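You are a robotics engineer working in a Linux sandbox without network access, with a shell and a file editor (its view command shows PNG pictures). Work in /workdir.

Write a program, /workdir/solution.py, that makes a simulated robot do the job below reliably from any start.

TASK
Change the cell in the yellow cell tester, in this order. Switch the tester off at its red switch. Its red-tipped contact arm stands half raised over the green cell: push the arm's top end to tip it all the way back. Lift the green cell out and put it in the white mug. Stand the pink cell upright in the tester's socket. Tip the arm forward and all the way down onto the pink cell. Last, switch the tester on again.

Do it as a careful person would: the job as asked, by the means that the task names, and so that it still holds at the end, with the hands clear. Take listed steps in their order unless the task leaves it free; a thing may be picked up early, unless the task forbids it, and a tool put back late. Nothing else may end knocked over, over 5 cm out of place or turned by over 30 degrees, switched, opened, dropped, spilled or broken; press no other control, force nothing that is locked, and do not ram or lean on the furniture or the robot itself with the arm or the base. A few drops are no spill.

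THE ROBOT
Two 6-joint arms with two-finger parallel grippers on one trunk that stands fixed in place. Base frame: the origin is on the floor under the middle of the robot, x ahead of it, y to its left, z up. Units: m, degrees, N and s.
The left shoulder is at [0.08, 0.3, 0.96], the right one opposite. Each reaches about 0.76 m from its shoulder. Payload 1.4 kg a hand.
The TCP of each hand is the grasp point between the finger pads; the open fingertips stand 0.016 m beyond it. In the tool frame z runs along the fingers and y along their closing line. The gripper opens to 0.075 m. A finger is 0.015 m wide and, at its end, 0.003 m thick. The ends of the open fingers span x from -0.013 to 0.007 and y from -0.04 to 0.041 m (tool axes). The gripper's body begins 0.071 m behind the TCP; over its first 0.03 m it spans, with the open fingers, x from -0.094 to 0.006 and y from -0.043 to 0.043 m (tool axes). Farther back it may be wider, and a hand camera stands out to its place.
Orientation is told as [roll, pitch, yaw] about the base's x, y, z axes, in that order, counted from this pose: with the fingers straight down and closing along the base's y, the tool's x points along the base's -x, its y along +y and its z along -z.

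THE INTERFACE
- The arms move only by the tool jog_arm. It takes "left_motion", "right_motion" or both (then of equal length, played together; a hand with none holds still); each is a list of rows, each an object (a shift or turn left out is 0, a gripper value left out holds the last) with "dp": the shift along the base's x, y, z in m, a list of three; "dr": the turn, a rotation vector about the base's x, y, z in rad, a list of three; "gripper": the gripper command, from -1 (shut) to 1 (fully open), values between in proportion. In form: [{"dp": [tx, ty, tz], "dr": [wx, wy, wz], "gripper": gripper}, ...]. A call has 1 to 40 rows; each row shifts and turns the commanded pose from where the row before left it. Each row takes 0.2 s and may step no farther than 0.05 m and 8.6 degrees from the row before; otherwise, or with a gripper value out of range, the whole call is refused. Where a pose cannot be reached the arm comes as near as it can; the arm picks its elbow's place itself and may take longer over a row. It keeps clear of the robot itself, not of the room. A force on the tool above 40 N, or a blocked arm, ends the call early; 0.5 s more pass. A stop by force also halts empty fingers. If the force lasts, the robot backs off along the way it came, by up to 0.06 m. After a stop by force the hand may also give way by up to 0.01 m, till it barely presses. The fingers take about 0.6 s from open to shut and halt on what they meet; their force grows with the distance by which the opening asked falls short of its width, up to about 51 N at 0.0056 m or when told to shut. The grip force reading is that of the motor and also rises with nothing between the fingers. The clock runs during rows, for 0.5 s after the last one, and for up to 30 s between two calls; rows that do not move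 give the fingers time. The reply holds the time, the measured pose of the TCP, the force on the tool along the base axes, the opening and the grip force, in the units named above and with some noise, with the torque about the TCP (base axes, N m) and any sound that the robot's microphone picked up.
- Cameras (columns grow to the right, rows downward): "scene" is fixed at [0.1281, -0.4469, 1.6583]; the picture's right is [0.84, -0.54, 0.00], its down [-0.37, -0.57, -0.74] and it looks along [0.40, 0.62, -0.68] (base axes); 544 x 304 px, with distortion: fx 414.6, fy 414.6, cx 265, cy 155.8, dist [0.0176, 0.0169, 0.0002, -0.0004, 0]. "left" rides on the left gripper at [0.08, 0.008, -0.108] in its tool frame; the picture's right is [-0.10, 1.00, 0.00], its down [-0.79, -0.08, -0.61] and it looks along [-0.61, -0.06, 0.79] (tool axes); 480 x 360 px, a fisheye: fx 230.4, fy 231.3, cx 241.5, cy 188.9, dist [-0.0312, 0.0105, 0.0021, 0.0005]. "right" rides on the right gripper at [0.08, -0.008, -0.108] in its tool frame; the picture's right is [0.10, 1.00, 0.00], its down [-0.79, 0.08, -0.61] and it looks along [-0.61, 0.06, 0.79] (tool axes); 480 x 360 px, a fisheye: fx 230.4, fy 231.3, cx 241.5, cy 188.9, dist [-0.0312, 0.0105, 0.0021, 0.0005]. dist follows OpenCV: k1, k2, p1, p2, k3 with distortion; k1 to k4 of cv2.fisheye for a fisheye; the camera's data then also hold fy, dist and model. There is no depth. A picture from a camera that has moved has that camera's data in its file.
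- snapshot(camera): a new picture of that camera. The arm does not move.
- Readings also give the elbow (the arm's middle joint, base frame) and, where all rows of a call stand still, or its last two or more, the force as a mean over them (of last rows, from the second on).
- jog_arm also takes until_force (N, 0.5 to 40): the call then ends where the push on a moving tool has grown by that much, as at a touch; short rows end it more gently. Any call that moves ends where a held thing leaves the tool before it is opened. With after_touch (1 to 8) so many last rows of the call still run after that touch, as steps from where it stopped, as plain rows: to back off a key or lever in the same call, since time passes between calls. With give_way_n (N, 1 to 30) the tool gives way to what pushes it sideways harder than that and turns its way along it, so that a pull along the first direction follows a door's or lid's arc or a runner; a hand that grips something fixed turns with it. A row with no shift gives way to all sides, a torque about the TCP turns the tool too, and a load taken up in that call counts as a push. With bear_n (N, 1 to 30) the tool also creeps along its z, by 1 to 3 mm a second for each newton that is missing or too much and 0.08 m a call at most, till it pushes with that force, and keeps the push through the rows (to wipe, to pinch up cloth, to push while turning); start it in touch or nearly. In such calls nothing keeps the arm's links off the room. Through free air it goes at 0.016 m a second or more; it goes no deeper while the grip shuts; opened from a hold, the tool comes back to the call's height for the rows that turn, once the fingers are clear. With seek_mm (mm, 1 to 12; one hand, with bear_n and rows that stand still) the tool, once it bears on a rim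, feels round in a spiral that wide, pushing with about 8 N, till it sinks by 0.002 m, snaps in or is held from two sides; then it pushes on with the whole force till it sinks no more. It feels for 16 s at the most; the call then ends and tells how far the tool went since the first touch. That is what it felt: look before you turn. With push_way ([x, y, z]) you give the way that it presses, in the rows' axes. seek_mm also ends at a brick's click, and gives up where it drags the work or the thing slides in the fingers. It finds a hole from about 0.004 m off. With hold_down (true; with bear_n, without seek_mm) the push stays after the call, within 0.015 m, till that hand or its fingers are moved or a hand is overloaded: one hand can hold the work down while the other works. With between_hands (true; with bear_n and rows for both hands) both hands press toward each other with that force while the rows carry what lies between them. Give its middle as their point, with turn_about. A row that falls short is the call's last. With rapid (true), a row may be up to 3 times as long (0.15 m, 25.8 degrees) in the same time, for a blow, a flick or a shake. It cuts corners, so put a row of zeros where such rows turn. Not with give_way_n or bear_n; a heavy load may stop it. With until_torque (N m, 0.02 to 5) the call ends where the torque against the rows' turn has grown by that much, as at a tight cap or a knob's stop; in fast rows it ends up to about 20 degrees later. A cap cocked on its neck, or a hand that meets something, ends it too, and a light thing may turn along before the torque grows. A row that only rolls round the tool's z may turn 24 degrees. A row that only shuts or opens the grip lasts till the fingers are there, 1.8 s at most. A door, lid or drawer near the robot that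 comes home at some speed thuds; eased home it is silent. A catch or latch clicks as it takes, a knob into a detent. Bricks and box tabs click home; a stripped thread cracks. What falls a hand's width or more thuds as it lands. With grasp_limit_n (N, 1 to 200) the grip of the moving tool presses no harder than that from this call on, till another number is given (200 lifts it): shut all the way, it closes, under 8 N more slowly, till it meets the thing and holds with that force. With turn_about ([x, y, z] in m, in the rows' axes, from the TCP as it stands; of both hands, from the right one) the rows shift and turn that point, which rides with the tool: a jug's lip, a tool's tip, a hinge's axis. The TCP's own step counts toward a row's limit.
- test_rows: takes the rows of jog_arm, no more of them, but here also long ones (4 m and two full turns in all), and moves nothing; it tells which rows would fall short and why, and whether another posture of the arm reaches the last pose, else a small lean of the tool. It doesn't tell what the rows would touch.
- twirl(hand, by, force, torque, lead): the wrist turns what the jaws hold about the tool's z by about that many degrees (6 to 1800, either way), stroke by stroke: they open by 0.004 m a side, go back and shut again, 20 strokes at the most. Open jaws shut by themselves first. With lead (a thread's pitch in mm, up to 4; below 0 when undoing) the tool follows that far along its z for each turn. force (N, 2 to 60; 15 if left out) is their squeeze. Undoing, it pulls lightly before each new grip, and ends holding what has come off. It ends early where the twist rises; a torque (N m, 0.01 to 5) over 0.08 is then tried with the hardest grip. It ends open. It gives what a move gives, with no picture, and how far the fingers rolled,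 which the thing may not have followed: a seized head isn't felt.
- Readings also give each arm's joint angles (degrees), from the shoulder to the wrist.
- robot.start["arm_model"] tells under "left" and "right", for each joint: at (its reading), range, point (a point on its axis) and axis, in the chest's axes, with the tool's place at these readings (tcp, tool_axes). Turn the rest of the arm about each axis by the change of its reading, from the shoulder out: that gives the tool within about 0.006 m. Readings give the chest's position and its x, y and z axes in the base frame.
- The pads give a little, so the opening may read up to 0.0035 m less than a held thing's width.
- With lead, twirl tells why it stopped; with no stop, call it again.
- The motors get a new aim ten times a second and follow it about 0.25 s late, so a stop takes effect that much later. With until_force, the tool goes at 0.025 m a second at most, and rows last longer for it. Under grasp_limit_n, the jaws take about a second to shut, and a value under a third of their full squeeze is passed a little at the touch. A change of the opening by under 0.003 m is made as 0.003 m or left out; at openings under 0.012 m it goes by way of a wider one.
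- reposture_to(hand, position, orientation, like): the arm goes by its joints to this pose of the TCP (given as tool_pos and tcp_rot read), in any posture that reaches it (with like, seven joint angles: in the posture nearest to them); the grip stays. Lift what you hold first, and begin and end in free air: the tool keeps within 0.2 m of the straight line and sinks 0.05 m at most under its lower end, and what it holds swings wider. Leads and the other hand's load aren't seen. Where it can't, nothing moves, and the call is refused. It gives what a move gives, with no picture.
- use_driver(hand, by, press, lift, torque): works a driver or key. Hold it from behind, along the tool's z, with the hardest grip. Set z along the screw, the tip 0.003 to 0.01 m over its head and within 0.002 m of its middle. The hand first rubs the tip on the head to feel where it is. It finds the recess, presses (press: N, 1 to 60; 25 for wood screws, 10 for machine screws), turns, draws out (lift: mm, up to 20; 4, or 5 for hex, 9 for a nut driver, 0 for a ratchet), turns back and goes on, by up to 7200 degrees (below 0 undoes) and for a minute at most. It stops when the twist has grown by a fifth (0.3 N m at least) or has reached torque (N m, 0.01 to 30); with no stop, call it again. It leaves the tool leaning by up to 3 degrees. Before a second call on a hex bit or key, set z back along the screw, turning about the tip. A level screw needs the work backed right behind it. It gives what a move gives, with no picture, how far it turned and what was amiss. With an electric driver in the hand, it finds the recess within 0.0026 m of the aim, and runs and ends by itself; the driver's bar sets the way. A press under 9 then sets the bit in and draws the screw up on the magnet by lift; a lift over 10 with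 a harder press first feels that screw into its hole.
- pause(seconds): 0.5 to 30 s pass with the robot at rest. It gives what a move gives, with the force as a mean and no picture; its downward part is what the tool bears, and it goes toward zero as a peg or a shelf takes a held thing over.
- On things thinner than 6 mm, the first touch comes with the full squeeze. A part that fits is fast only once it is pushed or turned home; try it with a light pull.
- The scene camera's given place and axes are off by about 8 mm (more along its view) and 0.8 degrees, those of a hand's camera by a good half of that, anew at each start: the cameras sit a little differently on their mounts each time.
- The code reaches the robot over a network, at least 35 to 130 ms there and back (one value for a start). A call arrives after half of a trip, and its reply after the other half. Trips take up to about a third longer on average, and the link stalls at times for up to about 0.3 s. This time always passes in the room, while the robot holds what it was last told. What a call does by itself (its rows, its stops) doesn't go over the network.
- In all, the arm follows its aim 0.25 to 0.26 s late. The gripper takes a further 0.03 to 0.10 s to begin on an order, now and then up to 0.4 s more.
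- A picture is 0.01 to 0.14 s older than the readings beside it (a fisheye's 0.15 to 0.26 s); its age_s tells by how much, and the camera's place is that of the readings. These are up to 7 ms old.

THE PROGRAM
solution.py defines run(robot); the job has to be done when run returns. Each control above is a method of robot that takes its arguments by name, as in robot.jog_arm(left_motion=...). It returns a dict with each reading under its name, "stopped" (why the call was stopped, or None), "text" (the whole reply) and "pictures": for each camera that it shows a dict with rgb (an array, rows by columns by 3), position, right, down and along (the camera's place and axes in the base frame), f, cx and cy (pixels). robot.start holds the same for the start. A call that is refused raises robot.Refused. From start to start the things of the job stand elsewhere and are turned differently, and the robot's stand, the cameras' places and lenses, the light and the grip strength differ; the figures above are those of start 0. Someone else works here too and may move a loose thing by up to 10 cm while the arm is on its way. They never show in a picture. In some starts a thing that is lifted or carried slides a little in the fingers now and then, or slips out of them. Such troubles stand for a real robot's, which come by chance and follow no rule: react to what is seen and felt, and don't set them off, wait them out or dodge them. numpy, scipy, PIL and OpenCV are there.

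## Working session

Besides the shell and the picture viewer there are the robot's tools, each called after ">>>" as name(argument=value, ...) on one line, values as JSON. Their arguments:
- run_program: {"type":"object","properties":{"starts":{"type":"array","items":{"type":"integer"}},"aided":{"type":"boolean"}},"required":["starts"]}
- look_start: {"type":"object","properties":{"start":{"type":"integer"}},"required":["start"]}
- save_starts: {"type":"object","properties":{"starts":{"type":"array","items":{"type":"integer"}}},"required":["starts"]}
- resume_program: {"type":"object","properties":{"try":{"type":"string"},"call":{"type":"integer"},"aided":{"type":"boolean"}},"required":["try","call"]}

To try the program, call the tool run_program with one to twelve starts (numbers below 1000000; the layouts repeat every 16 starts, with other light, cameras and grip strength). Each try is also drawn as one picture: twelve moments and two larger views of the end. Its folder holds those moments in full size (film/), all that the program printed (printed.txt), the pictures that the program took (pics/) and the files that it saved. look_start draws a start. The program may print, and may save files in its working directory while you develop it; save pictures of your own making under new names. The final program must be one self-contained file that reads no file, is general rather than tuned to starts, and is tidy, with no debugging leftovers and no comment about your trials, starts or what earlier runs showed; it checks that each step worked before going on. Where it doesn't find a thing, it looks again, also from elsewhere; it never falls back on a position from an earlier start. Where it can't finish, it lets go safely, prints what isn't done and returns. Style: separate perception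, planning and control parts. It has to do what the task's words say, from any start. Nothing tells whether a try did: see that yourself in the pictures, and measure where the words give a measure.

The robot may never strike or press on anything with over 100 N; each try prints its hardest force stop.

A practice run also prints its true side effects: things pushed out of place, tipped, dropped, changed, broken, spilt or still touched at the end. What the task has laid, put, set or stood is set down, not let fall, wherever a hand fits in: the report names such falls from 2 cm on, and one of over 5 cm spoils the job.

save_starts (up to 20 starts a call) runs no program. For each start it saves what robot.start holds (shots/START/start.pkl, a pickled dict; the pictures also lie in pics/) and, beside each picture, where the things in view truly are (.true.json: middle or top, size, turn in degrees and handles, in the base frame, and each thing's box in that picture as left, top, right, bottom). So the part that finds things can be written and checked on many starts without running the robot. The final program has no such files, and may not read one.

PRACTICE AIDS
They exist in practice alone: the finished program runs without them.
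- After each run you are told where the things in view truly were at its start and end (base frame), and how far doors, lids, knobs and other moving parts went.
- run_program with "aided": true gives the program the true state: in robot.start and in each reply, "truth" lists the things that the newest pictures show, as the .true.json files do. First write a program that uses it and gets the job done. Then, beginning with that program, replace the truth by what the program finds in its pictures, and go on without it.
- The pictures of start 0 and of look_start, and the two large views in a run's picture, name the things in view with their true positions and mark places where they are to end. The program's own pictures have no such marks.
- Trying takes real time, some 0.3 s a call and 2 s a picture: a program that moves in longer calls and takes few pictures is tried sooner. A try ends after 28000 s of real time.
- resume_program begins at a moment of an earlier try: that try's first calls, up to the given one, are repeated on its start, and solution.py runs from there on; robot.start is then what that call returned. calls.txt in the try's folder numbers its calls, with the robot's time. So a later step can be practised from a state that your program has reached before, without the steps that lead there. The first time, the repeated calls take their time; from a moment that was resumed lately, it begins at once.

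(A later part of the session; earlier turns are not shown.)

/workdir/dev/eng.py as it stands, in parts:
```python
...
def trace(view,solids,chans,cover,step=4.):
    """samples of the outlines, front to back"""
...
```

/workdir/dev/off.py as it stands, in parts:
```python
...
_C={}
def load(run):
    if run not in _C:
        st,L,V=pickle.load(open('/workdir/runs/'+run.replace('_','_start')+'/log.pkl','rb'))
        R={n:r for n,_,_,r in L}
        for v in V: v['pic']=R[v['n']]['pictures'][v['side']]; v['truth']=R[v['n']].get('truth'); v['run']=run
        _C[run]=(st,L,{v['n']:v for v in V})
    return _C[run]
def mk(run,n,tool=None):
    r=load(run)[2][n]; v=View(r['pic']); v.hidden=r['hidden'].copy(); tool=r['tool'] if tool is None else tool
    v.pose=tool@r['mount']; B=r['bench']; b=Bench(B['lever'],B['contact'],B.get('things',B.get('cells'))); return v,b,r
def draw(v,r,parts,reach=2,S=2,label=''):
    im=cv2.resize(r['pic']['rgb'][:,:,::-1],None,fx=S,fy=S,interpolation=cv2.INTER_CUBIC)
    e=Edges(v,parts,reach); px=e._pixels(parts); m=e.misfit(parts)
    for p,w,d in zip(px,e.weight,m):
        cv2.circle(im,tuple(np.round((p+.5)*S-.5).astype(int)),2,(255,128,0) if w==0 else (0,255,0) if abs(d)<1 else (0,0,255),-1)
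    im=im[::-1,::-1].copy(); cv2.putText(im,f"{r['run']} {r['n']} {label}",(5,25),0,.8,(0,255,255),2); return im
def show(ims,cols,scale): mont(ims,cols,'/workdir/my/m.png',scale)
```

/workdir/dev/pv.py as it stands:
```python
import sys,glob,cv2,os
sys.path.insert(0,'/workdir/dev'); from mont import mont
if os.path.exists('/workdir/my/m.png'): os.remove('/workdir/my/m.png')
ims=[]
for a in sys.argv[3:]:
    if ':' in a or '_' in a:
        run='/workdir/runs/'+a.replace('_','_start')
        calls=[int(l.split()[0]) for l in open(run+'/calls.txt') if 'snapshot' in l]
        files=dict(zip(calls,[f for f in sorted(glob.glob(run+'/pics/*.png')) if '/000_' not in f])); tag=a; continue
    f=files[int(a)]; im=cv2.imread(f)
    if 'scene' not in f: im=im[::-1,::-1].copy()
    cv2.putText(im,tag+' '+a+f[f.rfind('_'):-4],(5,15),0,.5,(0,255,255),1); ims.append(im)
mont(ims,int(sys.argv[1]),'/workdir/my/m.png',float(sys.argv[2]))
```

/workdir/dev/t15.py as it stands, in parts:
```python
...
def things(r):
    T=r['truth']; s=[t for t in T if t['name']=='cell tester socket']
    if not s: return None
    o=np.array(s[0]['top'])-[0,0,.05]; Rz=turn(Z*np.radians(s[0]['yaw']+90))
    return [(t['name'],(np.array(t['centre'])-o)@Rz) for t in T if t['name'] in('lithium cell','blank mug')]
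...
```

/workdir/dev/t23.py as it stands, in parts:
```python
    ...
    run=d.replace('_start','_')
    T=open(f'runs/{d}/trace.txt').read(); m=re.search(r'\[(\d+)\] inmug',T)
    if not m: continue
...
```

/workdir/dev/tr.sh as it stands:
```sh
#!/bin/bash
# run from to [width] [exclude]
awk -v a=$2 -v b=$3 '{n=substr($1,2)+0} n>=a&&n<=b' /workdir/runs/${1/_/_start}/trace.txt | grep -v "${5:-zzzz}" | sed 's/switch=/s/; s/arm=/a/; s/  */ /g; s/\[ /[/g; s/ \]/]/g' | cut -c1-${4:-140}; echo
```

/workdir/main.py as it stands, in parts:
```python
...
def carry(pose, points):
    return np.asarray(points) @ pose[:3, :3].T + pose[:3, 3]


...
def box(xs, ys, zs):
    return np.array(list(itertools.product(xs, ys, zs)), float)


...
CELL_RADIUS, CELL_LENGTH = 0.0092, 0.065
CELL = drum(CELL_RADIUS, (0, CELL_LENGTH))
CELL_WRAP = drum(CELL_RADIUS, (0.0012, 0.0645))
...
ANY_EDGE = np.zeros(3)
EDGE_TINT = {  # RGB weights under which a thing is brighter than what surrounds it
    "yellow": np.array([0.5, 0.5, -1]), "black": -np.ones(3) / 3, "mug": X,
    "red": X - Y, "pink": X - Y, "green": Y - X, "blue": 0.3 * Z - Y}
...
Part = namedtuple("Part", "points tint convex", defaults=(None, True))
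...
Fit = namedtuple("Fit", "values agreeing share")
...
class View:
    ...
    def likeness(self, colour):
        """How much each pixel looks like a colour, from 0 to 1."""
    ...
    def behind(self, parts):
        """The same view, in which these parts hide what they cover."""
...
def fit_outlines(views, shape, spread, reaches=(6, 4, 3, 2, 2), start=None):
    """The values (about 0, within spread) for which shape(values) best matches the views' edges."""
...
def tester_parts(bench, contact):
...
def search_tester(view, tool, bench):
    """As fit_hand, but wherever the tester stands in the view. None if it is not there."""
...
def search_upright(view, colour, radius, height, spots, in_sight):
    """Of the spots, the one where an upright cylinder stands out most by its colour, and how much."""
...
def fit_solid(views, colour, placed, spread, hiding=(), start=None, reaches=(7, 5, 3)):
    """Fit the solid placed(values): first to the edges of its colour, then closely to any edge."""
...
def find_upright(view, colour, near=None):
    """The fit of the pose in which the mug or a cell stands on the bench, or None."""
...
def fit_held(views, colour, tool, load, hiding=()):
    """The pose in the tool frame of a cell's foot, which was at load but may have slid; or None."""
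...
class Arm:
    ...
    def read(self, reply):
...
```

>>> run_program(starts=[0,1,2,4,5], aided=true)

```text
start 0: the program ran to its end; ended at 74 s after 41 calls; force stops 0; side effects: cell tipped; cell on the floor; cell was dropped, not set down; picture: runs/013_start0/film.png
truly, at the start (base frame, m): cell tester power switch middle [0.556, 0.011, 0.914], turned to 44.0 degrees (shut 0.0, open 44.0); cell tester contact arm middle [0.644, -0.03, 1.004], turned to 44.9 degrees (shut 0.0, open 100.0); lithium cell middle [0.63, -0.03, 0.943], turned 0.0 degrees; blank mug middle [0.615, -0.178, 0.907], turned 0.0 degrees; lithium cell middle [0.504, 0.202, 0.893], turned -34.0 degrees; cell tester socket top [0.63, -0.03, 0.91], turned -90.0 degrees; memory stick middle [0.556, -0.249, 0.864], turned -80.0 degrees; memory stick middle [0.537, -0.185, 0.864], turned -74.0 degrees; lithium cell middle [0.55, 0.16, 0.893], turned 0.0 degrees; brass nozzle middle [0.54, -0.5, 0.869], turned 0.0 degrees; unprogrammed circuit board middle [0.56, 0.48, 0.866], turned -83.0 degrees; file dock start button middle [0.674, -0.284, 0.9], slid to -0.0 (shut 0.0, open 0.004); cell charger power switch middle [0.687, 0.244, 0.905], turned to -0.0 degrees (shut 0.0, open 44.0); programming jig start button middle [0.679, 0.41, 0.9], slid to -0.0 (shut 0.0, open 0.004); pasted circuit board middle [0.56, 0.58, 0.866], turned -90.0 degrees; ball bearing middle [0.54, -0.6, 0.865], turned 0.0 degrees
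truly, at the end (base frame, m): cell tester power switch middle [0.556, 0.011, 0.914], turned to 44.0 degrees (shut 0.0, open 44.0); cell tester contact arm middle [0.644, -0.03, 1.004], turned to 44.9 degrees (shut 0.0, open 100.0); lithium cell middle [0.63, -0.03, 0.943], turned 0.0 degrees; blank mug middle [0.615, -0.178, 0.907], turned 0.0 degrees; lithium cell middle [0.506, 0.19, 0.009], turned -113.0 degrees; cell tester socket top [0.63, -0.03, 0.91], turned -90.0 degrees; lithium cell middle [0.55, 0.16, 0.893], turned 0.0 degrees; memory stick middle [0.556, -0.249, 0.864], turned -80.0 degrees; memory stick middle [0.537, -0.185, 0.864], turned -74.0 degrees; file dock start button middle [0.674, -0.284, 0.9], slid to -0.0 (shut 0.0, open 0.004); cell charger power switch middle [0.687, 0.244, 0.905], turned to -0.0 degrees (shut 0.0, open 44.0); cell tester middle [0.607, -0.03, 0.918], turned -90.0 degrees; unprogrammed circuit board middle [0.56, 0.48, 0.866], turned -83.0 degrees; programming jig start button middle [0.679, 0.41, 0.9], slid to -0.0 (shut 0.0, open 0.004); brass nozzle middle [0.54, -0.5, 0.869], turned 0.0 degrees; cell charger middle [0.757, 0.2, 0.918], turned -90.0 degrees
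truly, parts that move: cell tester power switch turns from 0 (shut) to 44 (open) degrees: 44 at the start, 44 to 44 on the way, 44 at the end; cell tester contact arm turns from 0 (shut) to 100 (open) degrees: 44.9 at the start, 44.9 to 44.9 on the way, 44.9 at the end; file dock start button slides from 0 (shut) to 4 (open) mm: -0 at the start, -0 to -0 on the way, -0 at the end; cell charger power switch turns from 0 (shut) to 44 (open) degrees: -0 at the start, -0 to -0 on the way, -0 at the end; programming jig start button slides from 0 (shut) to 4 (open) mm: -0 at the start, -0 to -0 on the way, -0 at the end; electronics bench second drawer slides from 0 (shut) to 340 (open) mm: 0 at the start, 0 to 0 on the way, 0 at the end; cell charger right contact arm turns from 0 (shut) to 100 (open) degrees: 100 at the start, 100 to 100 on the way, 100 at the end; cell charger left contact arm turns from 0 (shut) to 100 (open) degrees: 100 at the start, 100 to 100 on the way, 100 at the end

start 1: the program ran to its end; ended at 81 s after 43 calls; force stops 0; side effects: cell tipped; cell was dropped, not set down; picture: runs/013_start1/film.png
truly, at the start (base frame, m): cell tester power switch middle [0.556, 0.011, 0.914], turned to 44.0 degrees (shut 0.0, open 44.0); cell tester contact arm middle [0.644, -0.03, 1.004], turned to 44.9 degrees (shut 0.0, open 100.0); lithium cell middle [0.63, -0.03, 0.943], turned 0.0 degrees; blank mug middle [0.615, -0.178, 0.907], turned 0.0 degrees; lithium cell middle [0.598, 0.102, 0.893], turned 88.0 degrees; cell tester socket top [0.63, -0.03, 0.91], turned -90.0 degrees; memory stick middle [0.556, -0.249, 0.864], turned -80.0 degrees; memory stick middle [0.537, -0.185, 0.864], turned -74.0 degrees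; lithium cell middle [0.55, 0.16, 0.893], turned 0.0 degrees; brass nozzle middle [0.54, -0.5, 0.869], turned 0.0 degrees; unprogrammed circuit board middle [0.56, 0.48, 0.866], turned -83.0 degrees; file dock start button middle [0.674, -0.284, 0.9], slid to -0.0 (shut 0.0, open 0.004); cell charger power switch middle [0.687, 0.244, 0.905], turned to -0.0 degrees (shut 0.0, open 44.0); programming jig start button middle [0.679, 0.41, 0.9], slid to -0.0 (shut 0.0, open 0.004); pasted circuit board middle [0.56, 0.58, 0.866], turned -90.0 degrees; ball bearing middle [0.54, -0.6, 0.865], turned 0.0 degrees
truly, at the end (base frame, m): cell tester power switch middle [0.556, 0.011, 0.914], turned to 44.0 degrees (shut 0.0, open 44.0); cell tester contact arm middle [0.644, -0.03, 1.004], turned to 44.9 degrees (shut 0.0, open 100.0); lithium cell middle [0.63, -0.03, 0.943], turned 0.0 degrees; blank mug middle [0.615, -0.178, 0.907], turned 0.0 degrees; lithium cell middle [0.646, 0.15, 0.869], turned 52.0 degrees; cell tester socket top [0.63, -0.03, 0.91], turned -90.0 degrees; lithium cell middle [0.55, 0.16, 0.893], turned 0.0 degrees; memory stick middle [0.556, -0.249, 0.864], turned -80.0 degrees; memory stick middle [0.537, -0.185, 0.864], turned -74.0 degrees; file dock start button middle [0.674, -0.284, 0.9], slid to -0.0 (shut 0.0, open 0.004); cell charger power switch middle [0.687, 0.244, 0.905], turned to -0.0 degrees (shut 0.0, open 44.0); brass nozzle middle [0.54, -0.5, 0.869], turned 0.0 degrees; cell tester middle [0.607, -0.03, 0.918], turned -90.0 degrees; unprogrammed circuit board middle [0.56, 0.48, 0.866], turned -83.0 degrees; programming jig start button middle [0.679, 0.41, 0.9], slid to -0.0 (shut 0.0, open 0.004); cell charger middle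 [0.757, 0.2, 0.918], turned -90.0 degrees
truly, parts that move: cell tester power switch turns from 0 (shut) to 44 (open) degrees: 44 at the start, 44 to 44 on the way, 44 at the end; cell tester contact arm turns from 0 (shut) to 100 (open) degrees: 44.9 at the start, 44.9 to 44.9 on the way, 44.9 at the end; file dock start button slides from 0 (shut) to 4 (open) mm: -0 at the start, -0 to -0 on the way, -0 at the end; cell charger power switch turns from 0 (shut) to 44 (open) degrees: -0 at the start, -0 to -0 on the way, -0 at the end; programming jig start button slides from 0 (shut) to 4 (open) mm: -0 at the start, -0 to -0 on the way, -0 at the end; electronics bench second drawer slides from 0 (shut) to 340 (open) mm: 0 at the start, 0 to 0 on the way, 0 at the end; cell charger right contact arm turns from 0 (shut) to 100 (open) degrees: 100 at the start, 100 to 100 on the way, 100 at the end; cell charger left contact arm turns from 0 (shut) to 100 (open) degrees: 100 at the start, 100 to 100 on the way, 100 at the end

start 2: the program ran to its end; ended at 72 s after 43 calls; force stops 0; side effects: cell tipped; picture: runs/013_start2/film.png
truly, at the start (base frame, m): cell tester power switch middle [0.556, 0.011, 0.914], turned to 44.0 degrees (shut 0.0, open 44.0); cell tester contact arm middle [0.644, -0.03, 1.004], turned to 44.9 degrees (shut 0.0, open 100.0); lithium cell middle [0.63, -0.03, 0.943], turned 0.0 degrees; blank mug middle [0.615, -0.178, 0.907], turned 0.0 degrees; lithium cell middle [0.507, 0.056, 0.893], turned -45.0 degrees; cell tester socket top [0.63, -0.03, 0.91], turned -90.0 degrees; memory stick middle [0.556, -0.249, 0.864], turned -80.0 degrees; memory stick middle [0.537, -0.185, 0.864], turned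 -74.0 degrees; lithium cell middle [0.55, 0.16, 0.893], turned 0.0 degrees; unprogrammed circuit board middle [0.56, 0.48, 0.866], turned -83.0 degrees; brass nozzle middle [0.54, -0.5, 0.869], turned 0.0 degrees; cell charger power switch middle [0.687, 0.244, 0.905], turned to -0.0 degrees (shut 0.0, open 44.0); programming jig start button middle [0.679, 0.41, 0.9], slid to -0.0 (shut 0.0, open 0.004); pasted circuit board middle [0.56, 0.58, 0.866], turned -90.0 degrees; ball bearing middle [0.54, -0.6, 0.865], turned 0.0 degrees; cell tester middle [0.607, -0.03, 0.918], turned -90.0 degrees
truly, at the end (base frame, m): cell tester power switch middle [0.556, 0.011, 0.914], turned to 44.0 degrees (shut 0.0, open 44.0); cell tester contact arm middle [0.644, -0.03, 1.004], turned to 44.9 degrees (shut 0.0, open 100.0); lithium cell middle [0.63, -0.03, 0.943], turned 0.0 degrees; blank mug middle [0.615, -0.178, 0.907], turned 0.0 degrees; lithium cell middle [0.497, 0.025, 0.869], turned -2.0 degrees; cell tester socket top [0.63, -0.03, 0.91], turned -90.0 degrees; lithium cell middle [0.55, 0.16, 0.893], turned 0.0 degrees; memory stick middle [0.537, -0.185, 0.864], turned -74.0 degrees; memory stick middle [0.556, -0.249, 0.864], turned -80.0 degrees; cell charger power switch middle [0.687, 0.244, 0.905], turned to -0.0 degrees (shut 0.0, open 44.0); file dock start button middle [0.674, -0.284, 0.9], slid to -0.0 (shut 0.0, open 0.004); unprogrammed circuit board middle [0.56, 0.48, 0.866], turned -83.0 degrees; programming jig start button middle [0.679, 0.41, 0.9], slid to -0.0 (shut 0.0, open 0.004); cell tester middle [0.607, -0.03, 0.918], turned -90.0 degrees; brass nozzle middle [0.54, -0.5, 0.869], turned 0.0 degrees; cell charger middle [0.757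, 0.2, 0.918], turned -90.0 degrees
truly, parts that move: cell tester power switch turns from 0 (shut) to 44 (open) degrees: 44 at the start, 44 to 44 on the way, 44 at the end; cell tester contact arm turns from 0 (shut) to 100 (open) degrees: 44.9 at the start, 44.9 to 44.9 on the way, 44.9 at the end; cell charger power switch turns from 0 (shut) to 44 (open) degrees: -0 at the start, -0 to -0 on the way, -0 at the end; programming jig start button slides from 0 (shut) to 4 (open) mm: -0 at the start, -0 to -0 on the way, -0 at the end; cell charger left contact arm turns from 0 (shut) to 100 (open) degrees: 100 at the start, 100 to 100 on the way, 100 at the end; file dock start button slides from 0 (shut) to 4 (open) mm: -0 at the start, -0 to -0 on the way, -0 at the end; electronics bench second drawer slides from 0 (shut) to 340 (open) mm: 0 at the start, 0 to 0 on the way, 0 at the end; cell charger right contact arm turns from 0 (shut) to 100 (open) degrees: 100 at the start, 100 to 100 on the way, 100 at the end

start 4: the program ran to its end; ended at 71 s after 42 calls; force stops 0; side effects: none; picture: runs/013_start4/film.png
truly, at the start (base frame, m): cell tester power switch middle [0.556, 0.011, 0.914], turned to 44.0 degrees (shut 0.0, open 44.0); cell tester contact arm middle [0.644, -0.03, 1.004], turned to 44.9 degrees (shut 0.0, open 100.0); lithium cell middle [0.63, -0.03, 0.943], turned 0.0 degrees; blank mug middle [0.615, -0.178, 0.907], turned 0.0 degrees; lithium cell middle [0.512, 0.211, 0.893], turned 141.0 degrees; cell tester socket top [0.63, -0.03, 0.91], turned -90.0 degrees; memory stick middle [0.556, -0.249, 0.864], turned -80.0 degrees; memory stick middle [0.537, -0.185, 0.864], turned -74.0 degrees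; lithium cell middle [0.55, 0.16, 0.893], turned 0.0 degrees; brass nozzle middle [0.54, -0.5, 0.869], turned 0.0 degrees; unprogrammed circuit board middle [0.56, 0.48, 0.866], turned -83.0 degrees; cell charger power switch middle [0.687, 0.244, 0.905], turned to -0.0 degrees (shut 0.0, open 44.0); programming jig start button middle [0.679, 0.41, 0.9], slid to -0.0 (shut 0.0, open 0.004); pasted circuit board middle [0.56, 0.58, 0.866], turned -90.0 degrees; ball bearing middle [0.54, -0.6, 0.865], turned 0.0 degrees; cell tester middle [0.607, -0.03, 0.918], turned -90.0 degrees
truly, at the end (base frame, m): cell tester power switch middle [0.556, 0.011, 0.914], turned to 44.0 degrees (shut 0.0, open 44.0); cell tester contact arm middle [0.644, -0.03, 1.004], turned to 44.9 degrees (shut 0.0, open 100.0); lithium cell middle [0.63, -0.03, 0.943], turned 0.0 degrees; blank mug middle [0.615, -0.178, 0.907], turned 0.0 degrees; lithium cell middle [0.51, 0.211, 0.893], turned 141.0 degrees; cell tester socket top [0.63, -0.03, 0.91], turned -90.0 degrees; lithium cell middle [0.55, 0.16, 0.893], turned 0.0 degrees; memory stick middle [0.537, -0.185, 0.864], turned -74.0 degrees; memory stick middle [0.556, -0.249, 0.864], turned -80.0 degrees; cell charger power switch middle [0.687, 0.244, 0.905], turned to -0.0 degrees (shut 0.0, open 44.0); file dock start button middle [0.674, -0.284, 0.9], slid to -0.0 (shut 0.0, open 0.004); programming jig start button middle [0.679, 0.41, 0.9], slid to -0.0 (shut 0.0, open 0.004); unprogrammed circuit board middle [0.56, 0.48, 0.866], turned -83.0 degrees; cell tester middle [0.607, -0.03, 0.918], turned -90.0 degrees; brass nozzle middle [0.54, -0.5, 0.869], turned 0.0 degrees; cell charger middle [0.757, 0.2, 0.918],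 turned -90.0 degrees
truly, parts that move: cell tester power switch turns from 0 (shut) to 44 (open) degrees: 44 at the start, 44 to 44 on the way, 44 at the end; cell tester contact arm turns from 0 (shut) to 100 (open) degrees: 44.9 at the start, 44.9 to 44.9 on the way, 44.9 at the end; cell charger power switch turns from 0 (shut) to 44 (open) degrees: -0 at the start, -0 to -0 on the way, -0 at the end; programming jig start button slides from 0 (shut) to 4 (open) mm: -0 at the start, -0 to -0 on the way, -0 at the end; cell charger left contact arm turns from 0 (shut) to 100 (open) degrees: 100 at the start, 100 to 100 on the way, 100 at the end; file dock start button slides from 0 (shut) to 4 (open) mm: -0 at the start, -0 to -0 on the way, -0 at the end; electronics bench second drawer slides from 0 (shut) to 340 (open) mm: 0 at the start, 0 to 0 on the way, 0 at the end; cell charger right contact arm turns from 0 (shut) to 100 (open) degrees: 100 at the start, 100 to 100 on the way, 100 at the end

start 5: the program ran to its end; ended at 20 s after 11 calls; force stops 0; side effects: none; picture: runs/013_start5/film.png
truly, at the start (base frame, m): cell tester power switch middle [0.556, 0.011, 0.914], turned to 44.0 degrees (shut 0.0, open 44.0); cell tester contact arm middle [0.644, -0.03, 1.004], turned to 44.9 degrees (shut 0.0, open 100.0); lithium cell middle [0.63, -0.03, 0.943], turned 0.0 degrees; blank mug middle [0.615, -0.178, 0.907], turned 0.0 degrees; lithium cell middle [0.596, 0.26, 0.893], turned 113.0 degrees; cell tester socket top [0.63, -0.03, 0.91], turned -90.0 degrees; memory stick middle [0.556, -0.249, 0.864], turned -80.0 degrees; memory stick middle [0.537, -0.185, 0.864], turned -74.0 degrees; lithium cell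 middle [0.55, 0.16, 0.893], turned 0.0 degrees; unprogrammed circuit board middle [0.56, 0.48, 0.866], turned -83.0 degrees; brass nozzle middle [0.54, -0.5, 0.869], turned 0.0 degrees; file dock start button middle [0.674, -0.284, 0.9], slid to -0.0 (shut 0.0, open 0.004); cell charger power switch middle [0.687, 0.244, 0.905], turned to -0.0 degrees (shut 0.0, open 44.0); programming jig start button middle [0.679, 0.41, 0.9], slid to -0.0 (shut 0.0, open 0.004); pasted circuit board middle [0.56, 0.58, 0.866], turned -90.0 degrees; ball bearing middle [0.54, -0.6, 0.865], turned 0.0 degrees
truly, at the end (base frame, m): cell tester power switch middle [0.556, 0.011, 0.914], turned to 44.0 degrees (shut 0.0, open 44.0); cell tester contact arm middle [0.644, -0.03, 1.004], turned to 44.9 degrees (shut 0.0, open 100.0); lithium cell middle [0.63, -0.03, 0.943], turned 0.0 degrees; blank mug middle [0.615, -0.178, 0.907], turned 0.0 degrees; lithium cell middle [0.596, 0.26, 0.893], turned 113.0 degrees; cell tester socket top [0.63, -0.03, 0.91], turned -90.0 degrees; cell charger power switch middle [0.687, 0.244, 0.905], turned to -0.0 degrees (shut 0.0, open 44.0); lithium cell middle [0.55, 0.16, 0.893], turned 0.0 degrees; programming jig start button middle [0.679, 0.41, 0.9], slid to -0.0 (shut 0.0, open 0.004); cell charger middle [0.757, 0.2, 0.918], turned -90.0 degrees; unprogrammed circuit board middle [0.56, 0.48, 0.866], turned -83.0 degrees; memory stick middle [0.537, -0.185, 0.864], turned -74.0 degrees; memory stick middle [0.556, -0.249, 0.864], turned -80.0 degrees; cell charger left contact arm middle [0.828, 0.245, 1.014], turned to 100.0 degrees (shut 0.0, open 100.0); cell charger right contact arm middle [0.828, 0.155, 1.014], turned to 100.0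 degrees (shut 0.0, open 100.0); cell tester middle [0.607, -0.03, 0.918], turned -90.0 degrees
truly, parts that move: cell tester power switch turns from 0 (shut) to 44 (open) degrees: 44 at the start, 44 to 44 on the way, 44 at the end; cell tester contact arm turns from 0 (shut) to 100 (open) degrees: 44.9 at the start, 44.9 to 44.9 on the way, 44.9 at the end; file dock start button slides from 0 (shut) to 4 (open) mm: -0 at the start, -0 to -0 on the way, -0 at the end; cell charger power switch turns from 0 (shut) to 44 (open) degrees: -0 at the start, -0 to -0 on the way, -0 at the end; programming jig start button slides from 0 (shut) to 4 (open) mm: -0 at the start, -0 to -0 on the way, -0 at the end; cell charger left contact arm turns from 0 (shut) to 100 (open) degrees: 100 at the start, 100 to 100 on the way, 100 at the end; cell charger right contact arm turns from 0 (shut) to 100 (open) degrees: 100 at the start, 100 to 100 on the way, 100 at the end
Stopped, as the pink cell is not where it was. Not done: drop test
```

```bash
cd /workdir && dev/tr.sh 013_5 0 12 130; grep -h "SOUND\|DROP" runs/013*/trace.txt | cut -c1-80 | tr '\n' ';'; python3 - <<'EOF'
exec(open('dev/off.py').read())
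for run in ('013_1','013_2'): print(run,[(n,v['side'][0]) for n,v in load(run)[2].items()][-10:])
EOF
python3 dev/pv.py 3 1 013_5 11 013_1 30 32 013_2 28 32 012_5 48
```

```text
[2] mount True [5.4 -1.5 5.6]
[4] mount True [-1.6 -5. -0.2]
[5] search (111, 0.9, '[631.4 -35.3 872.1]')
[6] search (130, 0.84, '[629.8 -29.5 861.2]')
[6] measure contact None
[6] find blue [-80.1 190. -0.1] 24 0.86
[6] find blue [-78.4 193. 0.2] 17 0.92
[6] find mug None
[6] find mug [-14.3 -128.6 -0.9] 56 0.94
[6] find pink [-34.6 291.1 0.1] 26 0.93
[6] find pink None
[6] survey {'green': '[0. 0. 50.]', 'blue': '[-80.1 190. -0.1]', 'mug': '[-14.3 -128.6 -0.9]', 'pink': '[-34.6 291.1 0.1]'} | s44.
[7] grip l 0.046 0.047
[8] travel l [-95.1 295.9 87.1] h-5 p60 gap [0.1 1.2 2.1] 0.7 F[-0.6 0.1 1.9]
[9] look l 113 0.84 [6.5 0.6 -10.5] 1.5 | s44.0 a44.9 c630,-30,943 m615,-178,907 c596,260,893 c550,160,893
[9] find pink [-37.3 293.2 0.4] 51 0.89
[10] slide l [-37.3 293.2 52.4] h-5 p60 gap [1.5 -1.4 3.] 0.3 F[-3.5 0.3 0.8]
[11] look l 81 0.66 [1.2 -1. -3.6] 0.9 | s44.0 a44.9 c630,-30,943 m615,-178,907 c596,260,893 c550,160,893
[11] find pink None
[11] SETBACK the pink cell is not where it was
[11] end 15:02:35 45 s real 4 cpu

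[15] DROP pink 0.32;[16] SOUND heard thud, thud, thud;[17] DROP pink 0.47;[17] DROP pink 0.05;[16] DROP pink 0.07;013_1 [(24, 'l'), (26, 'l'), (28, 'l'), (30, 'l'), (32, 'l'), (34, 'r'), (36, 'r'), (38, 'r'), (40, 'r'), (42, 'r')]
013_2 [(24, 'l'), (26, 'l'), (28, 'l'), (30, 'l'), (32, 'l'), (34, 'r'), (36, 'r'), (38, 'r'), (40, 'r'), (42, 'r')]
```

View /workdir/my/m.png

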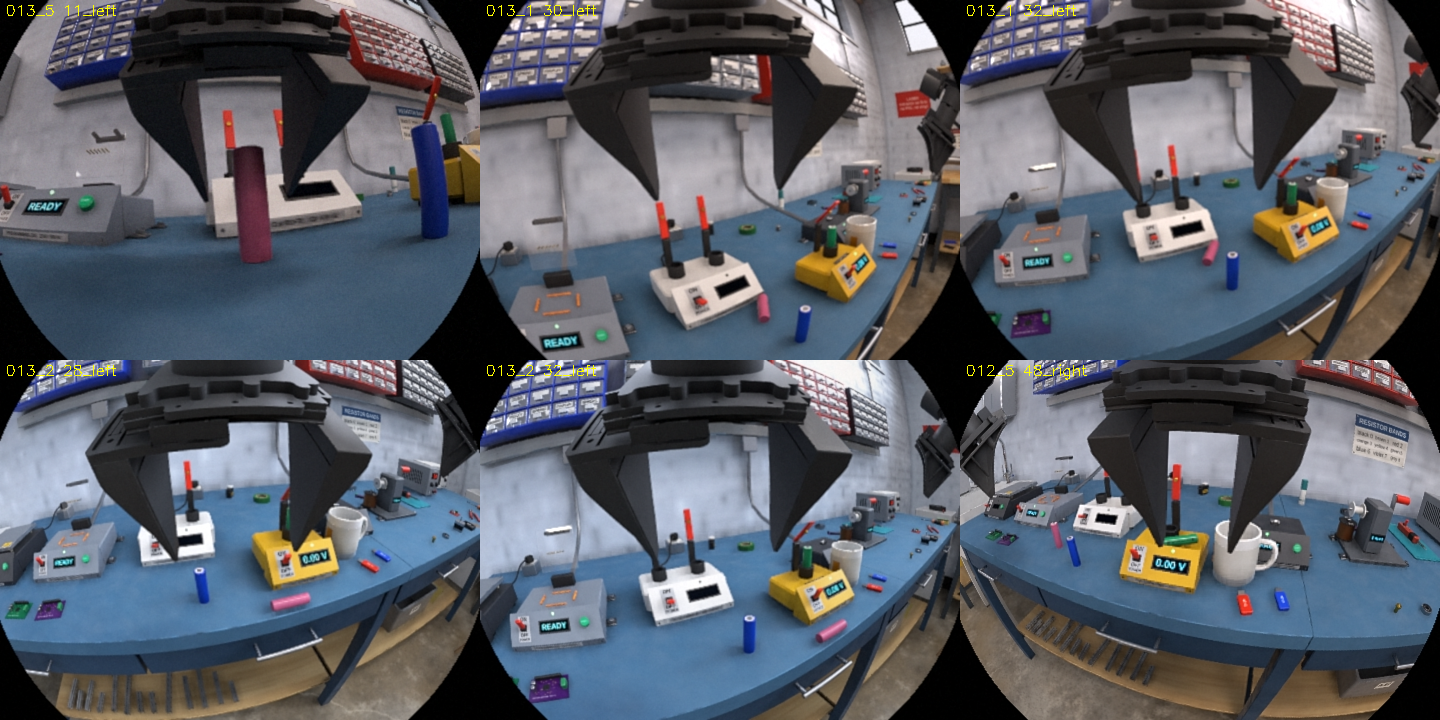

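```bash
cd /workdir && cat > dev/t25.py <<'EOF'
exec(open('/workdir/dev/off.py').read())
v,b,r=mk('013_5',11); near=b.things['pink']
spots = near[:3,3]*[1,1,0] + box(*[np.arange(-0.024, 0.025, .002)] * 2, [0])
spot,merit=search_upright(v,'pink',CELL_RADIUS,.0645,spots,.3); print(spot*1e3,merit)
ims=[]
for s in (spot,near[:3,3]):
  for sp in ((.008,.008,.002),(.008,.008,.006)):
    f=fit_solid([v],'pink',lambda d:CELL_WRAP+s+d,sp); print((s+f.values)*1e3,f.agreeing,f.share)
ims.append(draw(v,r,[Part(CELL_WRAP+s+f.values,EDGE_TINT['pink'])])[200:620,300:])
ims.append(draw(v,r,[Part(CELL_WRAP+s+f.values,ANY_EDGE)]+tester_parts(b,b.contact))[130:550,300:])
show(ims,2,1)
EOF
python3 dev/t25.py
```

```text
[-33.3 293.2   0. ] 1.0
[-34.7 291.8   0.2] 45 0.5573170731707316
[-34.8 291.8   0.3] 45 0.5617283950617283
[-37.7 292.4  -2.9] 50 0.6172839506172839
[-34.4 291.7  -4. ] 56 0.691358024691358
```

View /workdir/my/m.png

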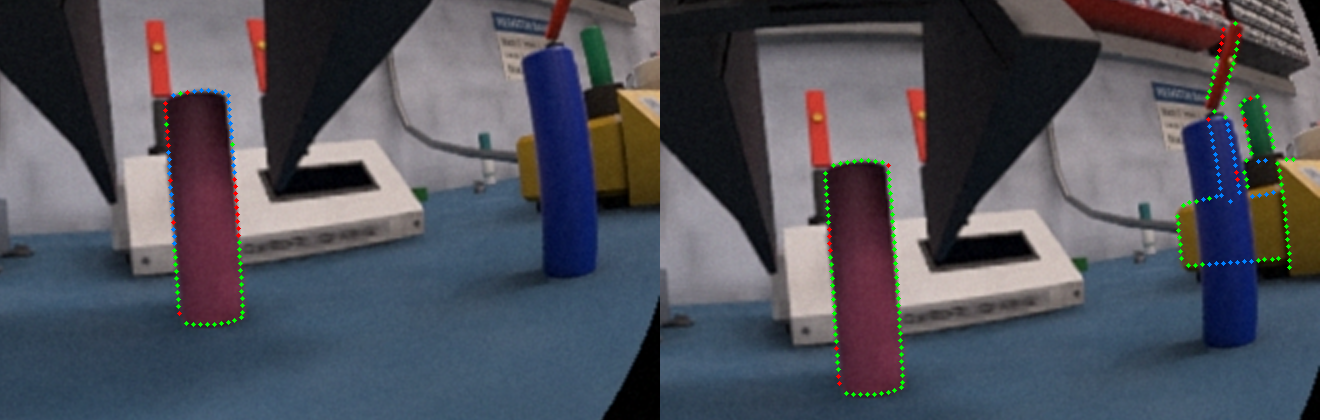

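```bash
cd /workdir && cat > dev/t26.py <<'EOF'
exec(open('/workdir/dev/off.py').read())
import os,re
old=fit_solid
def new(views, colour, placed, spread, hiding=(), start=None):
    pure=[]
    for v in views:
        if getattr(v,'_p',None) is None:
            v._p=copy.copy(v); v._p.light=np.repeat(60*cv2.GaussianBlur(v.likeness(colour).astype('f4'),(0,0),0.8)[...,None],3,2)
        pure.append(v._p)
    rough = fit_outlines(pure, lambda v: [*hiding, Part(placed(v), np.ones(3)/3)], spread, (7,5,3), start)
    fine = fit_outlines(views, lambda v: [*hiding, Part(placed(v), ANY_EDGE)], spread, (2.5,1.5, 1.5), rough.values)
    return Fit(fine.values, fine.agreeing, fine.share if rough.share>0.2 else 0)
def mid(views, colour, placed, spread, hiding=(), start=None):
    rough = fit_outlines(views, lambda v: [*hiding, Part(placed(v), EDGE_TINT[colour])], spread, (7,5,3), start)
    fine = max((fit_outlines(views, lambda v: [*hiding, Part(placed(v), ANY_EDGE)], spread, r, rough.values) for r in ((1.5,1.5),(4,2.5,1.5,1.5))),key=worth)
    return Fit(fine.values, fine.agreeing, (rough.share+2*fine.share)/3)
R={}
for d in sorted(os.listdir('runs')):
    if d<'010' or d[:3]=='012': continue
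    run=d.replace('_start','_'); T=open(f'runs/{d}/trace.txt').read(); V=load(run)[2]
    for n,kind,c in re.findall(r'\[(\d+)\] (find|cell) (pink|mug|green|blue)',T):
        n=int(n)
        if n not in V: continue
        out=[]
        for f in (old,mid,new):
            v,b,r=mk(run,n); S=[]
            def fit_solid(*a,**k):
                x=f(*a,**k); S.append(x); return x
            if kind=='find':
                if r['holds']: v=v.behind([Part(carry(r['tool']@r['load'],CELL))])
                far=c not in b.things
                x=find_upright(v,c,b.things.get(c)); x=x and x.values
            else:
                if not r['holds']: break
                far=False
                x=fit_held([v],c,r['tool'],r['load']); x=None if x is None else r['tool']@x
            out.append((None if x is None else x[:3,3]*1e3,max(S,key=worth).share if S else -1))
        if out: R.setdefault((kind,c,far),[]).append((run,n,out))
    _C.clear()
for k,A in R.items():
    print(k,len(A))
    for i,name in enumerate(('old','mid','new')):
        sh=[o[i][1] for _,_,o in A if o[i][1]>=0]; dv=[np.linalg.norm(o[i][0]-o[0][0]) for _,_,o in A if o[i][0] is not None and o[0][0] is not None]
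        print('  ',name,'none',sum(o[i][0] is None for _,_,o in A),'share pct',np.percentile(sh,[0,2,10,50])*100,'dev',np.percentile(dv,[50,90,100]))
pickle.dump(R,open('my/t26.pkl','wb'))
EOF
time python3 dev/t26.py
```

```text
('find', 'blue', True) 52Traceback (most recent call last):
  File "/workdir/dev/t26.py", line 44, in <module>
    print('  ',name,'none',sum(o[i][0] is None for _,_,o in A),'share pct',np.percentile(sh,[0,2,10,50])*100,'dev',np.percentile(dv,[50,90,100]))
                                                                           ~~~~~~~~~~~~~^^^^^^^^^^^^^^^^
    return _quantile_unchecked(
        a, q, axis, out, overwrite_input, method, keepdims, weights)
    return _ureduce(a,
                    func=_quantile_ureduce_func,
    ...<5 lines>...
                    overwrite_input=overwrite_input,
                    method=method)
    r = func(a, **kwargs)
    result = _quantile(arr,
                       quantiles=q,
    ...<2 lines>...
                       out=out,
                       weights=wgt)
    slices_having_nans = np.isnan(arr[-1, ...])
                                  ~~~^^^^^^^^^
IndexError: index -1 is out of bounds for axis 0 with size 0

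real	0m51.447s
user	0m49.360s
sys	0m2.499s
```

```bash
cd /workdir && python3 - <<'EOF'
s=open('dev/t26.py').read()
s=s.replace("""    for n,kind,c in re.findall(r'\\[(\\d+)\\] (find|cell) (pink|mug|green|blue)',T):
        n=int(n)""","""    J=[(int(n),kind,c) for n,kind,c in re.findall(r'\\[(\\d+)\\] (find|cell) (pink|mug|green|blue)',T)]
    n0=J[0][0] if J else 0; J=[j for j in J if j[0]>n0]+[(n,'find',c) for n in (n0-1,n0) for c in ('pink','blue','mug')]*(n0>0)
    for n in (n0-1,n0)*(n0>0):
        v,b,r=mk(run,n); r['tool']=search_tester(v,r['tool'],b).values
    for n,kind,c in J:""")
open('dev/t26.py','w').write(s)
EOF
time python3 dev/t26.py
```

```text
Traceback (most recent call last):
  File "/workdir/dev/t26.py", line 24, in <module>
    v,b,r=mk(run,n); r['tool']=search_tester(v,r['tool'],b).values
          ~~^^^^^^^
  File "<string>", line 14, in mk
KeyError: 9

real	0m5.200s
user	0m5.060s
sys	0m0.376s
```

```bash
cd /workdir && sed -i 's/n0=J\[0\]\[0\] if J else 0;/n0=J[0][0] if J and J[0][0]-1 in V else 0;/' dev/t26.py && time python3 dev/t26.py
```

```text
Traceback (most recent call last):
  File "/workdir/dev/t26.py", line 24, in <module>
    v,b,r=mk(run,n); r['tool']=search_tester(v,r['tool'],b).values
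          ~~^^^^^^^
  File "<string>", line 14, in mk
KeyError: 9

real	0m5.355s
user	0m5.253s
sys	0m0.318s
```

```bash
cd /workdir && python3 - <<'EOF'
s=open('dev/t26.py').read()
s=s.replace("n0=J[0][0] if J and J[0][0]-1 in V else 0;","n0=J[0][0] if J and J[0][0]-1 in V and J[0][0] in V else 0;")
s=s.replace("r['tool']=search_tester(v,r['tool'],b).values","x=search_tester(v,r['tool'],b); r['tool']=x.values if x else r['tool']")
open('dev/t26.py','w').write(s)
EOF
time python3 dev/t26.py; grep -c "search None" runs/01[01]*/trace.txt | grep -v ":0"
```

```text
('cell', 'green', False) 66
   old none 0 share pct [83.1 83.8 86.4 90.2] dev [0. 0. 0.]
   mid none 0 share pct [77.  87.8 89.7 92.4] dev [ 0.   2.1 11.7]
   new none 0 share pct [86.2 89.1 92.3 98. ] dev [0.1 2.4 5.9]
('find', 'mug', False) 44
   old none 0 share pct [91.9 93.6 95.2 97.3] dev [0. 0. 0.]
   mid none 0 share pct [91.4 93.3 95.  97.5] dev [0. 0. 0.]
   new none 0 share pct [90.4 92.8 94.5 98.4] dev [0.  0.1 0.5]
('find', 'pink', False) 78
   old none 1 share pct [61.6 82.  85.9 93.2] dev [0. 0. 0.]
   mid none 0 share pct [76.7 83.9 89.3 95.6] dev [0.  1.3 2. ]
   new none 0 share pct [84.2 85.1 89.9 97.4] dev [0.1 2.1 3.2]
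('cell', 'pink', False) 22
   old none 0 share pct [84.1 85.7 88.9 93.6] dev [0. 0. 0.]
   mid none 0 share pct [91.  91.7 93.2 95.5] dev [0.  1.  1.5]
   new none 0 share pct [90.9 90.9 92.1 97.9] dev [0.1 1.1 1.4]
('find', 'pink', True) 52
   old none 7 share pct [67.9 73.3 80.8 94.4] dev [0. 0. 0.]
   mid none 6 share pct [66.7 68.6 79.7 93.1] dev [0.  0.  0.6]
   new none 5 share pct [58.8 68.8 77.8 92.6] dev [0.  0.1 2. ]
('find', 'blue', True) 52
   old none 1 share pct [39.7 75.1 83.4 89.5] dev [0. 0. 0.]
   mid none 1 share pct [50.6 79.7 85.2 91. ] dev [0. 0. 0.]
   new none 1 share pct [34.5 85.3 88.9 93.8] dev [0.  0.  0.4]
('find', 'mug', True) 54
   old none 23 share pct [23.  26.8 32.  82.6] dev [0. 0. 0.]
   mid none 21 share pct [25.  31.1 34.8 83.4] dev [0. 0. 0.]
   new none 14 share pct [ 0.  30.1 42.1 87.4] dev [0.  0.1 0.5]
runs/010_start11010/trace.txt:1
real	1m1.249s
user	0m59.233s
sys	0m2.442s
```

```bash
cd /workdir && cat > dev/t27.py <<'EOF'
exec(open('/workdir/dev/off.py').read())
R=pickle.load(open('my/t26.pkl','rb'))
for k,A in R.items():
    for run,n,o in A:
        if o[0][0] is None or o[2][0] is None or np.linalg.norm(o[0][0]-o[2][0])<1.7: continue
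        T=load(run)[2][n]['truth']; tr=''
        if T:
            so=[t for t in T if 'socket' in t['name']]; org=np.array(so[0].get('centre',so[0].get('top'))) if so else None
            if so:
                org[2]=.86; c=min((np.array(t['centre'])-org for t in T if t['name']=='lithium cell'),key=lambda c:np.linalg.norm(c*1e3-o[0][0])); tr=c*1e3-[0,0,33]
        print(k[0],k[1],run,n,o[0][0],round(o[0][1],2),o[2][0],round(o[2][1],2),tr)
EOF
python3 dev/t27.py | sed 's/  */ /g; s/\[ /[/g'; grep -B1 -A3 "search None" runs/010_start11010/trace.txt | cut -c1-100
```

```text
cell green 010_11010 48 [-20.7 -132.6 107.2] 0.89 [-23. -133.4 108.3] 1.0 [-17. -131. 107.]
cell green 010_12011 43 [-45.1 -131.3 118. ] 0.9 [-47.5 -132. 119.1] 0.98 [-43. -130. 118.]
cell green 010_12011 45 [-18.3 -129.6 107.5] 0.88 [-20.5 -130.3 108.4] 0.98 [-16. -128. 108.]
cell green 010_2001 43 [-21.2 -129.6 108.3] 0.87 [-23.6 -130.5 109.6] 0.98 [-16. -129. 109.]
cell green 011_20012 40 [-3. -1.5 91.3] 0.93 [0. -1.2 90.4] 0.9 
cell green 011_20012 42 [-50.6 -130.8 118.3] 0.9 [-52.2 -131.3 119.2] 0.92 
cell green 011_21013 47 [-22.6 -128.3 108.9] 0.83 [-24.6 -128.9 109.8] 0.96 
cell green 011_22014 41 [-0.4 -0.9 96.1] 0.83 [-6. -2.2 97.5] 0.86 
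cell green 011_27019 41 [-0.5 -0. 94.8] 0.89 [1.4 0.7 93.8] 0.89 
cell green 011_27019 45 [-18.5 -130.1 106.4] 0.87 [-20. -130.8 107.2] 0.91 
cell green 011_4003 42 [-18.8 -128.7 109.5] 0.9 [-21.5 -129.7 110.9] 1.0 
find pink 010_10009 52 [-139.1 132.8 0.2] 0.97 [-140.9 133.5 0.2] 0.94 [-137. 133. 0.]
find pink 010_12011 56 [-82.5 254.6 0.7] 0.91 [-80.7 254.3 -0. ] 0.96 [-80. 253. 0.]
find pink 010_7006 56 [-86.9 263.8 -0.6] 0.91 [-84.8 263.4 -0.1] 0.92 [-85. 263. 0.]
find pink 010_9008 56 [-128.2 232.2 0.6] 0.92 [-126.3 231.6 1.1] 0.94 [-126. 232. 0.]
find pink 011_20012 54 [-89.2 270.6 0.5] 0.98 [-86.6 270.2 0.4] 1.0 
find pink 011_20012 56 [-90.5 272.6 -2.2] 0.81 [-88.4 272.3 -1.6] 0.9 
find pink 011_20012 59 [-89.7 271. -2.9] 0.87 [-87.9 270.6 -2.4] 0.86 
find pink 011_22014 55 [-88. 263.3 0.2] 0.96 [-85.7 262.9 -0.7] 0.96 
find pink 011_22014 60 [-87.6 264.6 1. ] 0.9 [-85.4 264.2 0.3] 1.0 
find pink 011_28020 52 [-121.2 241.9 1.1] 0.93 [-118.8 241.1 0.2] 0.97 
find pink 011_29021 56 [-63.3 285.7 2.7] 0.86 [-65.1 285.9 1.9] 0.86 
find pink 011_4003 52 [-25.6 113.6 0.3] 0.99 [-24.1 112.9 -0.3] 0.98 
find pink 013_4 11 [-121.3 242.4 1.2] 0.94 [-118.4 241.7 0.3] 0.99 [-118. 241. 0.]
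find pink 013_4 13 [-121.2 242.2 1. ] 0.91 [-118.5 241.5 0.2] 0.99 [-118. 241. 0.]
find pink 011_21013 5 [-34. 290.9 -0.1] 0.91 [-32. 290.5 0.2] 0.81 
[5] search (116, 0.87, '[633.1 -30.6 852.9]')
[6] search None
[8] search (124, 0.86, '[629.7 -30.3 853.3]')
[9] measure contact 45.3
[9] find blue [-80.3 190.4   0.1] 23 0.85
```

```bash
cd /workdir && cat > dev/t28.py <<'EOF'
exec(open('/workdir/dev/off.py').read())
import os,re
old=fit_solid
def variant(reaches,blur=.8):
  def new(views, colour, placed, spread, hiding=(), start=None):
    pure=[]
    for v in views:
        if getattr(v,'_p',None) is None:
            v._p=copy.copy(v); v._p.light=np.repeat(60*cv2.GaussianBlur(v.likeness(colour).astype('f4'),(0,0),blur)[...,None],3,2)
        pure.append(v._p)
    rough = fit_outlines(pure, lambda v: [*hiding, Part(placed(v), np.ones(3)/3)], spread, (7,5,3), start)
    fine = fit_outlines(views, lambda v: [*hiding, Part(placed(v), ANY_EDGE)], spread, reaches, rough.values)
    return Fit(fine.values, fine.agreeing, fine.share if rough.share>0.2 else 0)
  return new
def lean(views, colour, placed, spread, hiding=(), start=None):
    rough = fit_outlines(views, lambda v: [*hiding, Part(placed(v), EDGE_TINT[colour])], spread, (7,5,3), start)
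    fine = fit_outlines(views, lambda v: [*hiding, Part(placed(v), ANY_EDGE)], spread, (1.5,1.5,1.5), rough.values)
    return Fit(fine.values, fine.agreeing, (rough.share+2*fine.share)/3)
F={'old':old,'lean':lean,'n15':variant((1.5,1.5)),'n25':variant((2.5,1.5,1.5))}
R={}
for d in sorted(os.listdir('runs')):
    if d[:3] not in('009','010','013'): continue
    run=d.replace('_start','_'); T=open(f'runs/{d}/trace.txt').read(); V=load(run)[2]
    J=[(int(n),kind,c) for n,kind,c in re.findall(r'\[(\d+)\] (find|cell) (pink|green)',T)]
    for n,kind,c in J:
        if n<10 or n not in V or (kind=='cell' and not V[n]['holds']): continue
        tr=V[n]['truth']; so=[t for t in tr if 'socket' in t['name']]
        if not so: continue
        org=np.array(so[0].get('centre',so[0].get('top'))); org[2]=.86
        for name,f in F.items():
            v,b,r=mk(run,n); S=[]
            def fit_solid(*a,**k):
                x=f(*a,**k); S.append(x); return x
            if kind=='find': x=find_upright(v,c,b.things.get(c)); x=x and x.values
            else: x=fit_held([v],c,r['tool'],r['load']); x=None if x is None else r['tool']@x
            e=[np.nan]*3 if x is None else min((carry(x,.0328*Z)-np.array(t['centre'])+org for t in tr if t['name']=='lithium cell'),key=np.linalg.norm)*1e3
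            R.setdefault((kind,c,name),[]).append([*e,max(S,key=worth).share*100])
    _C.clear()
for k,A in sorted(R.items()):
    A=np.array(A); print(k,len(A),'none',np.isnan(A[:,0]).sum(),'mean',np.nanmean(A[:,:3],0),'sd',np.nanstd(A[:,:3],0),'max',np.nanmax(np.abs(A[:,:3]),0),'share',np.percentile(A[:,3],[0,5,50]))
EOF
time python3 dev/t28.py
```

```text
('cell', 'green', 'lean') 67 none 0 mean [-0.5 -0.5  0.1] sd [0.6 0.4 0.8] max [2.4 1.2 3.7] share [84.1 88.5 92. ]
('cell', 'green', 'n15') 67 none 0 mean [-0.1 -0.4 -0.1] sd [0.7 0.4 0.8] max [2.  1.1 3.9] share [82.4 88.5 94.3]
('cell', 'green', 'n25') 67 none 0 mean [-0.6 -0.5  0.2] sd [0.8 0.4 0.8] max [5.  1.7 3.7] share [88.5 90.4 96.6]
('cell', 'green', 'old') 67 none 0 mean [-0.4 -0.4  0.1] sd [0.6 0.4 0.8] max [2.5 1.2 3.7] share [85.  86.3 90.4]
('cell', 'pink', 'lean') 22 none 0 mean [-1.4  0.3  0.1] sd [0.8 1.  1.4] max [2.9 2.5 5.1] share [83.8 85.6 93.9]
('cell', 'pink', 'n15') 22 none 0 mean [-0.9  0.2  0.1] sd [0.8 1.  1.4] max [2.4 2.6 4.8] share [86.8 88.7 96.9]
('cell', 'pink', 'n25') 22 none 0 mean [-1.   0.2  0. ] sd [0.8 1.  1.4] max [2.7 2.6 4.9] share [88.5 91.  98. ]
('cell', 'pink', 'old') 22 none 0 mean [-1.5  0.3  0.2] sd [0.7 1.  1.3] max [2.8 2.5 5.1] share [83.5 84.1 93.6]
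('find', 'pink', 'lean') 75 none 1 mean [-1.3  0.  -0. ] sd [0.8 1.4 1.1] max [4.2 4.9 5. ] share [64.6 83.1 94.9]
('find', 'pink', 'n15') 75 none 0 mean [-1.   0.  -0.1] sd [0.8 1.4 1.2] max [2.8 5.1 5. ] share [77.  85.7 97.3]
('find', 'pink', 'n25') 75 none 0 mean [-1.1  0.1 -0.2] sd [0.8 1.4 1.2] max [3.9 4.9 5. ] share [84.2 89.7 97.3]
('find', 'pink', 'old') 75 none 1 mean [-1.5  0.1  0. ] sd [0.9 1.4 1.1] max [4.2 4.9 4.9] share [61.6 81.6 93. ]
real	0m17.040s
user	0m16.875s
sys	0m0.473s
```

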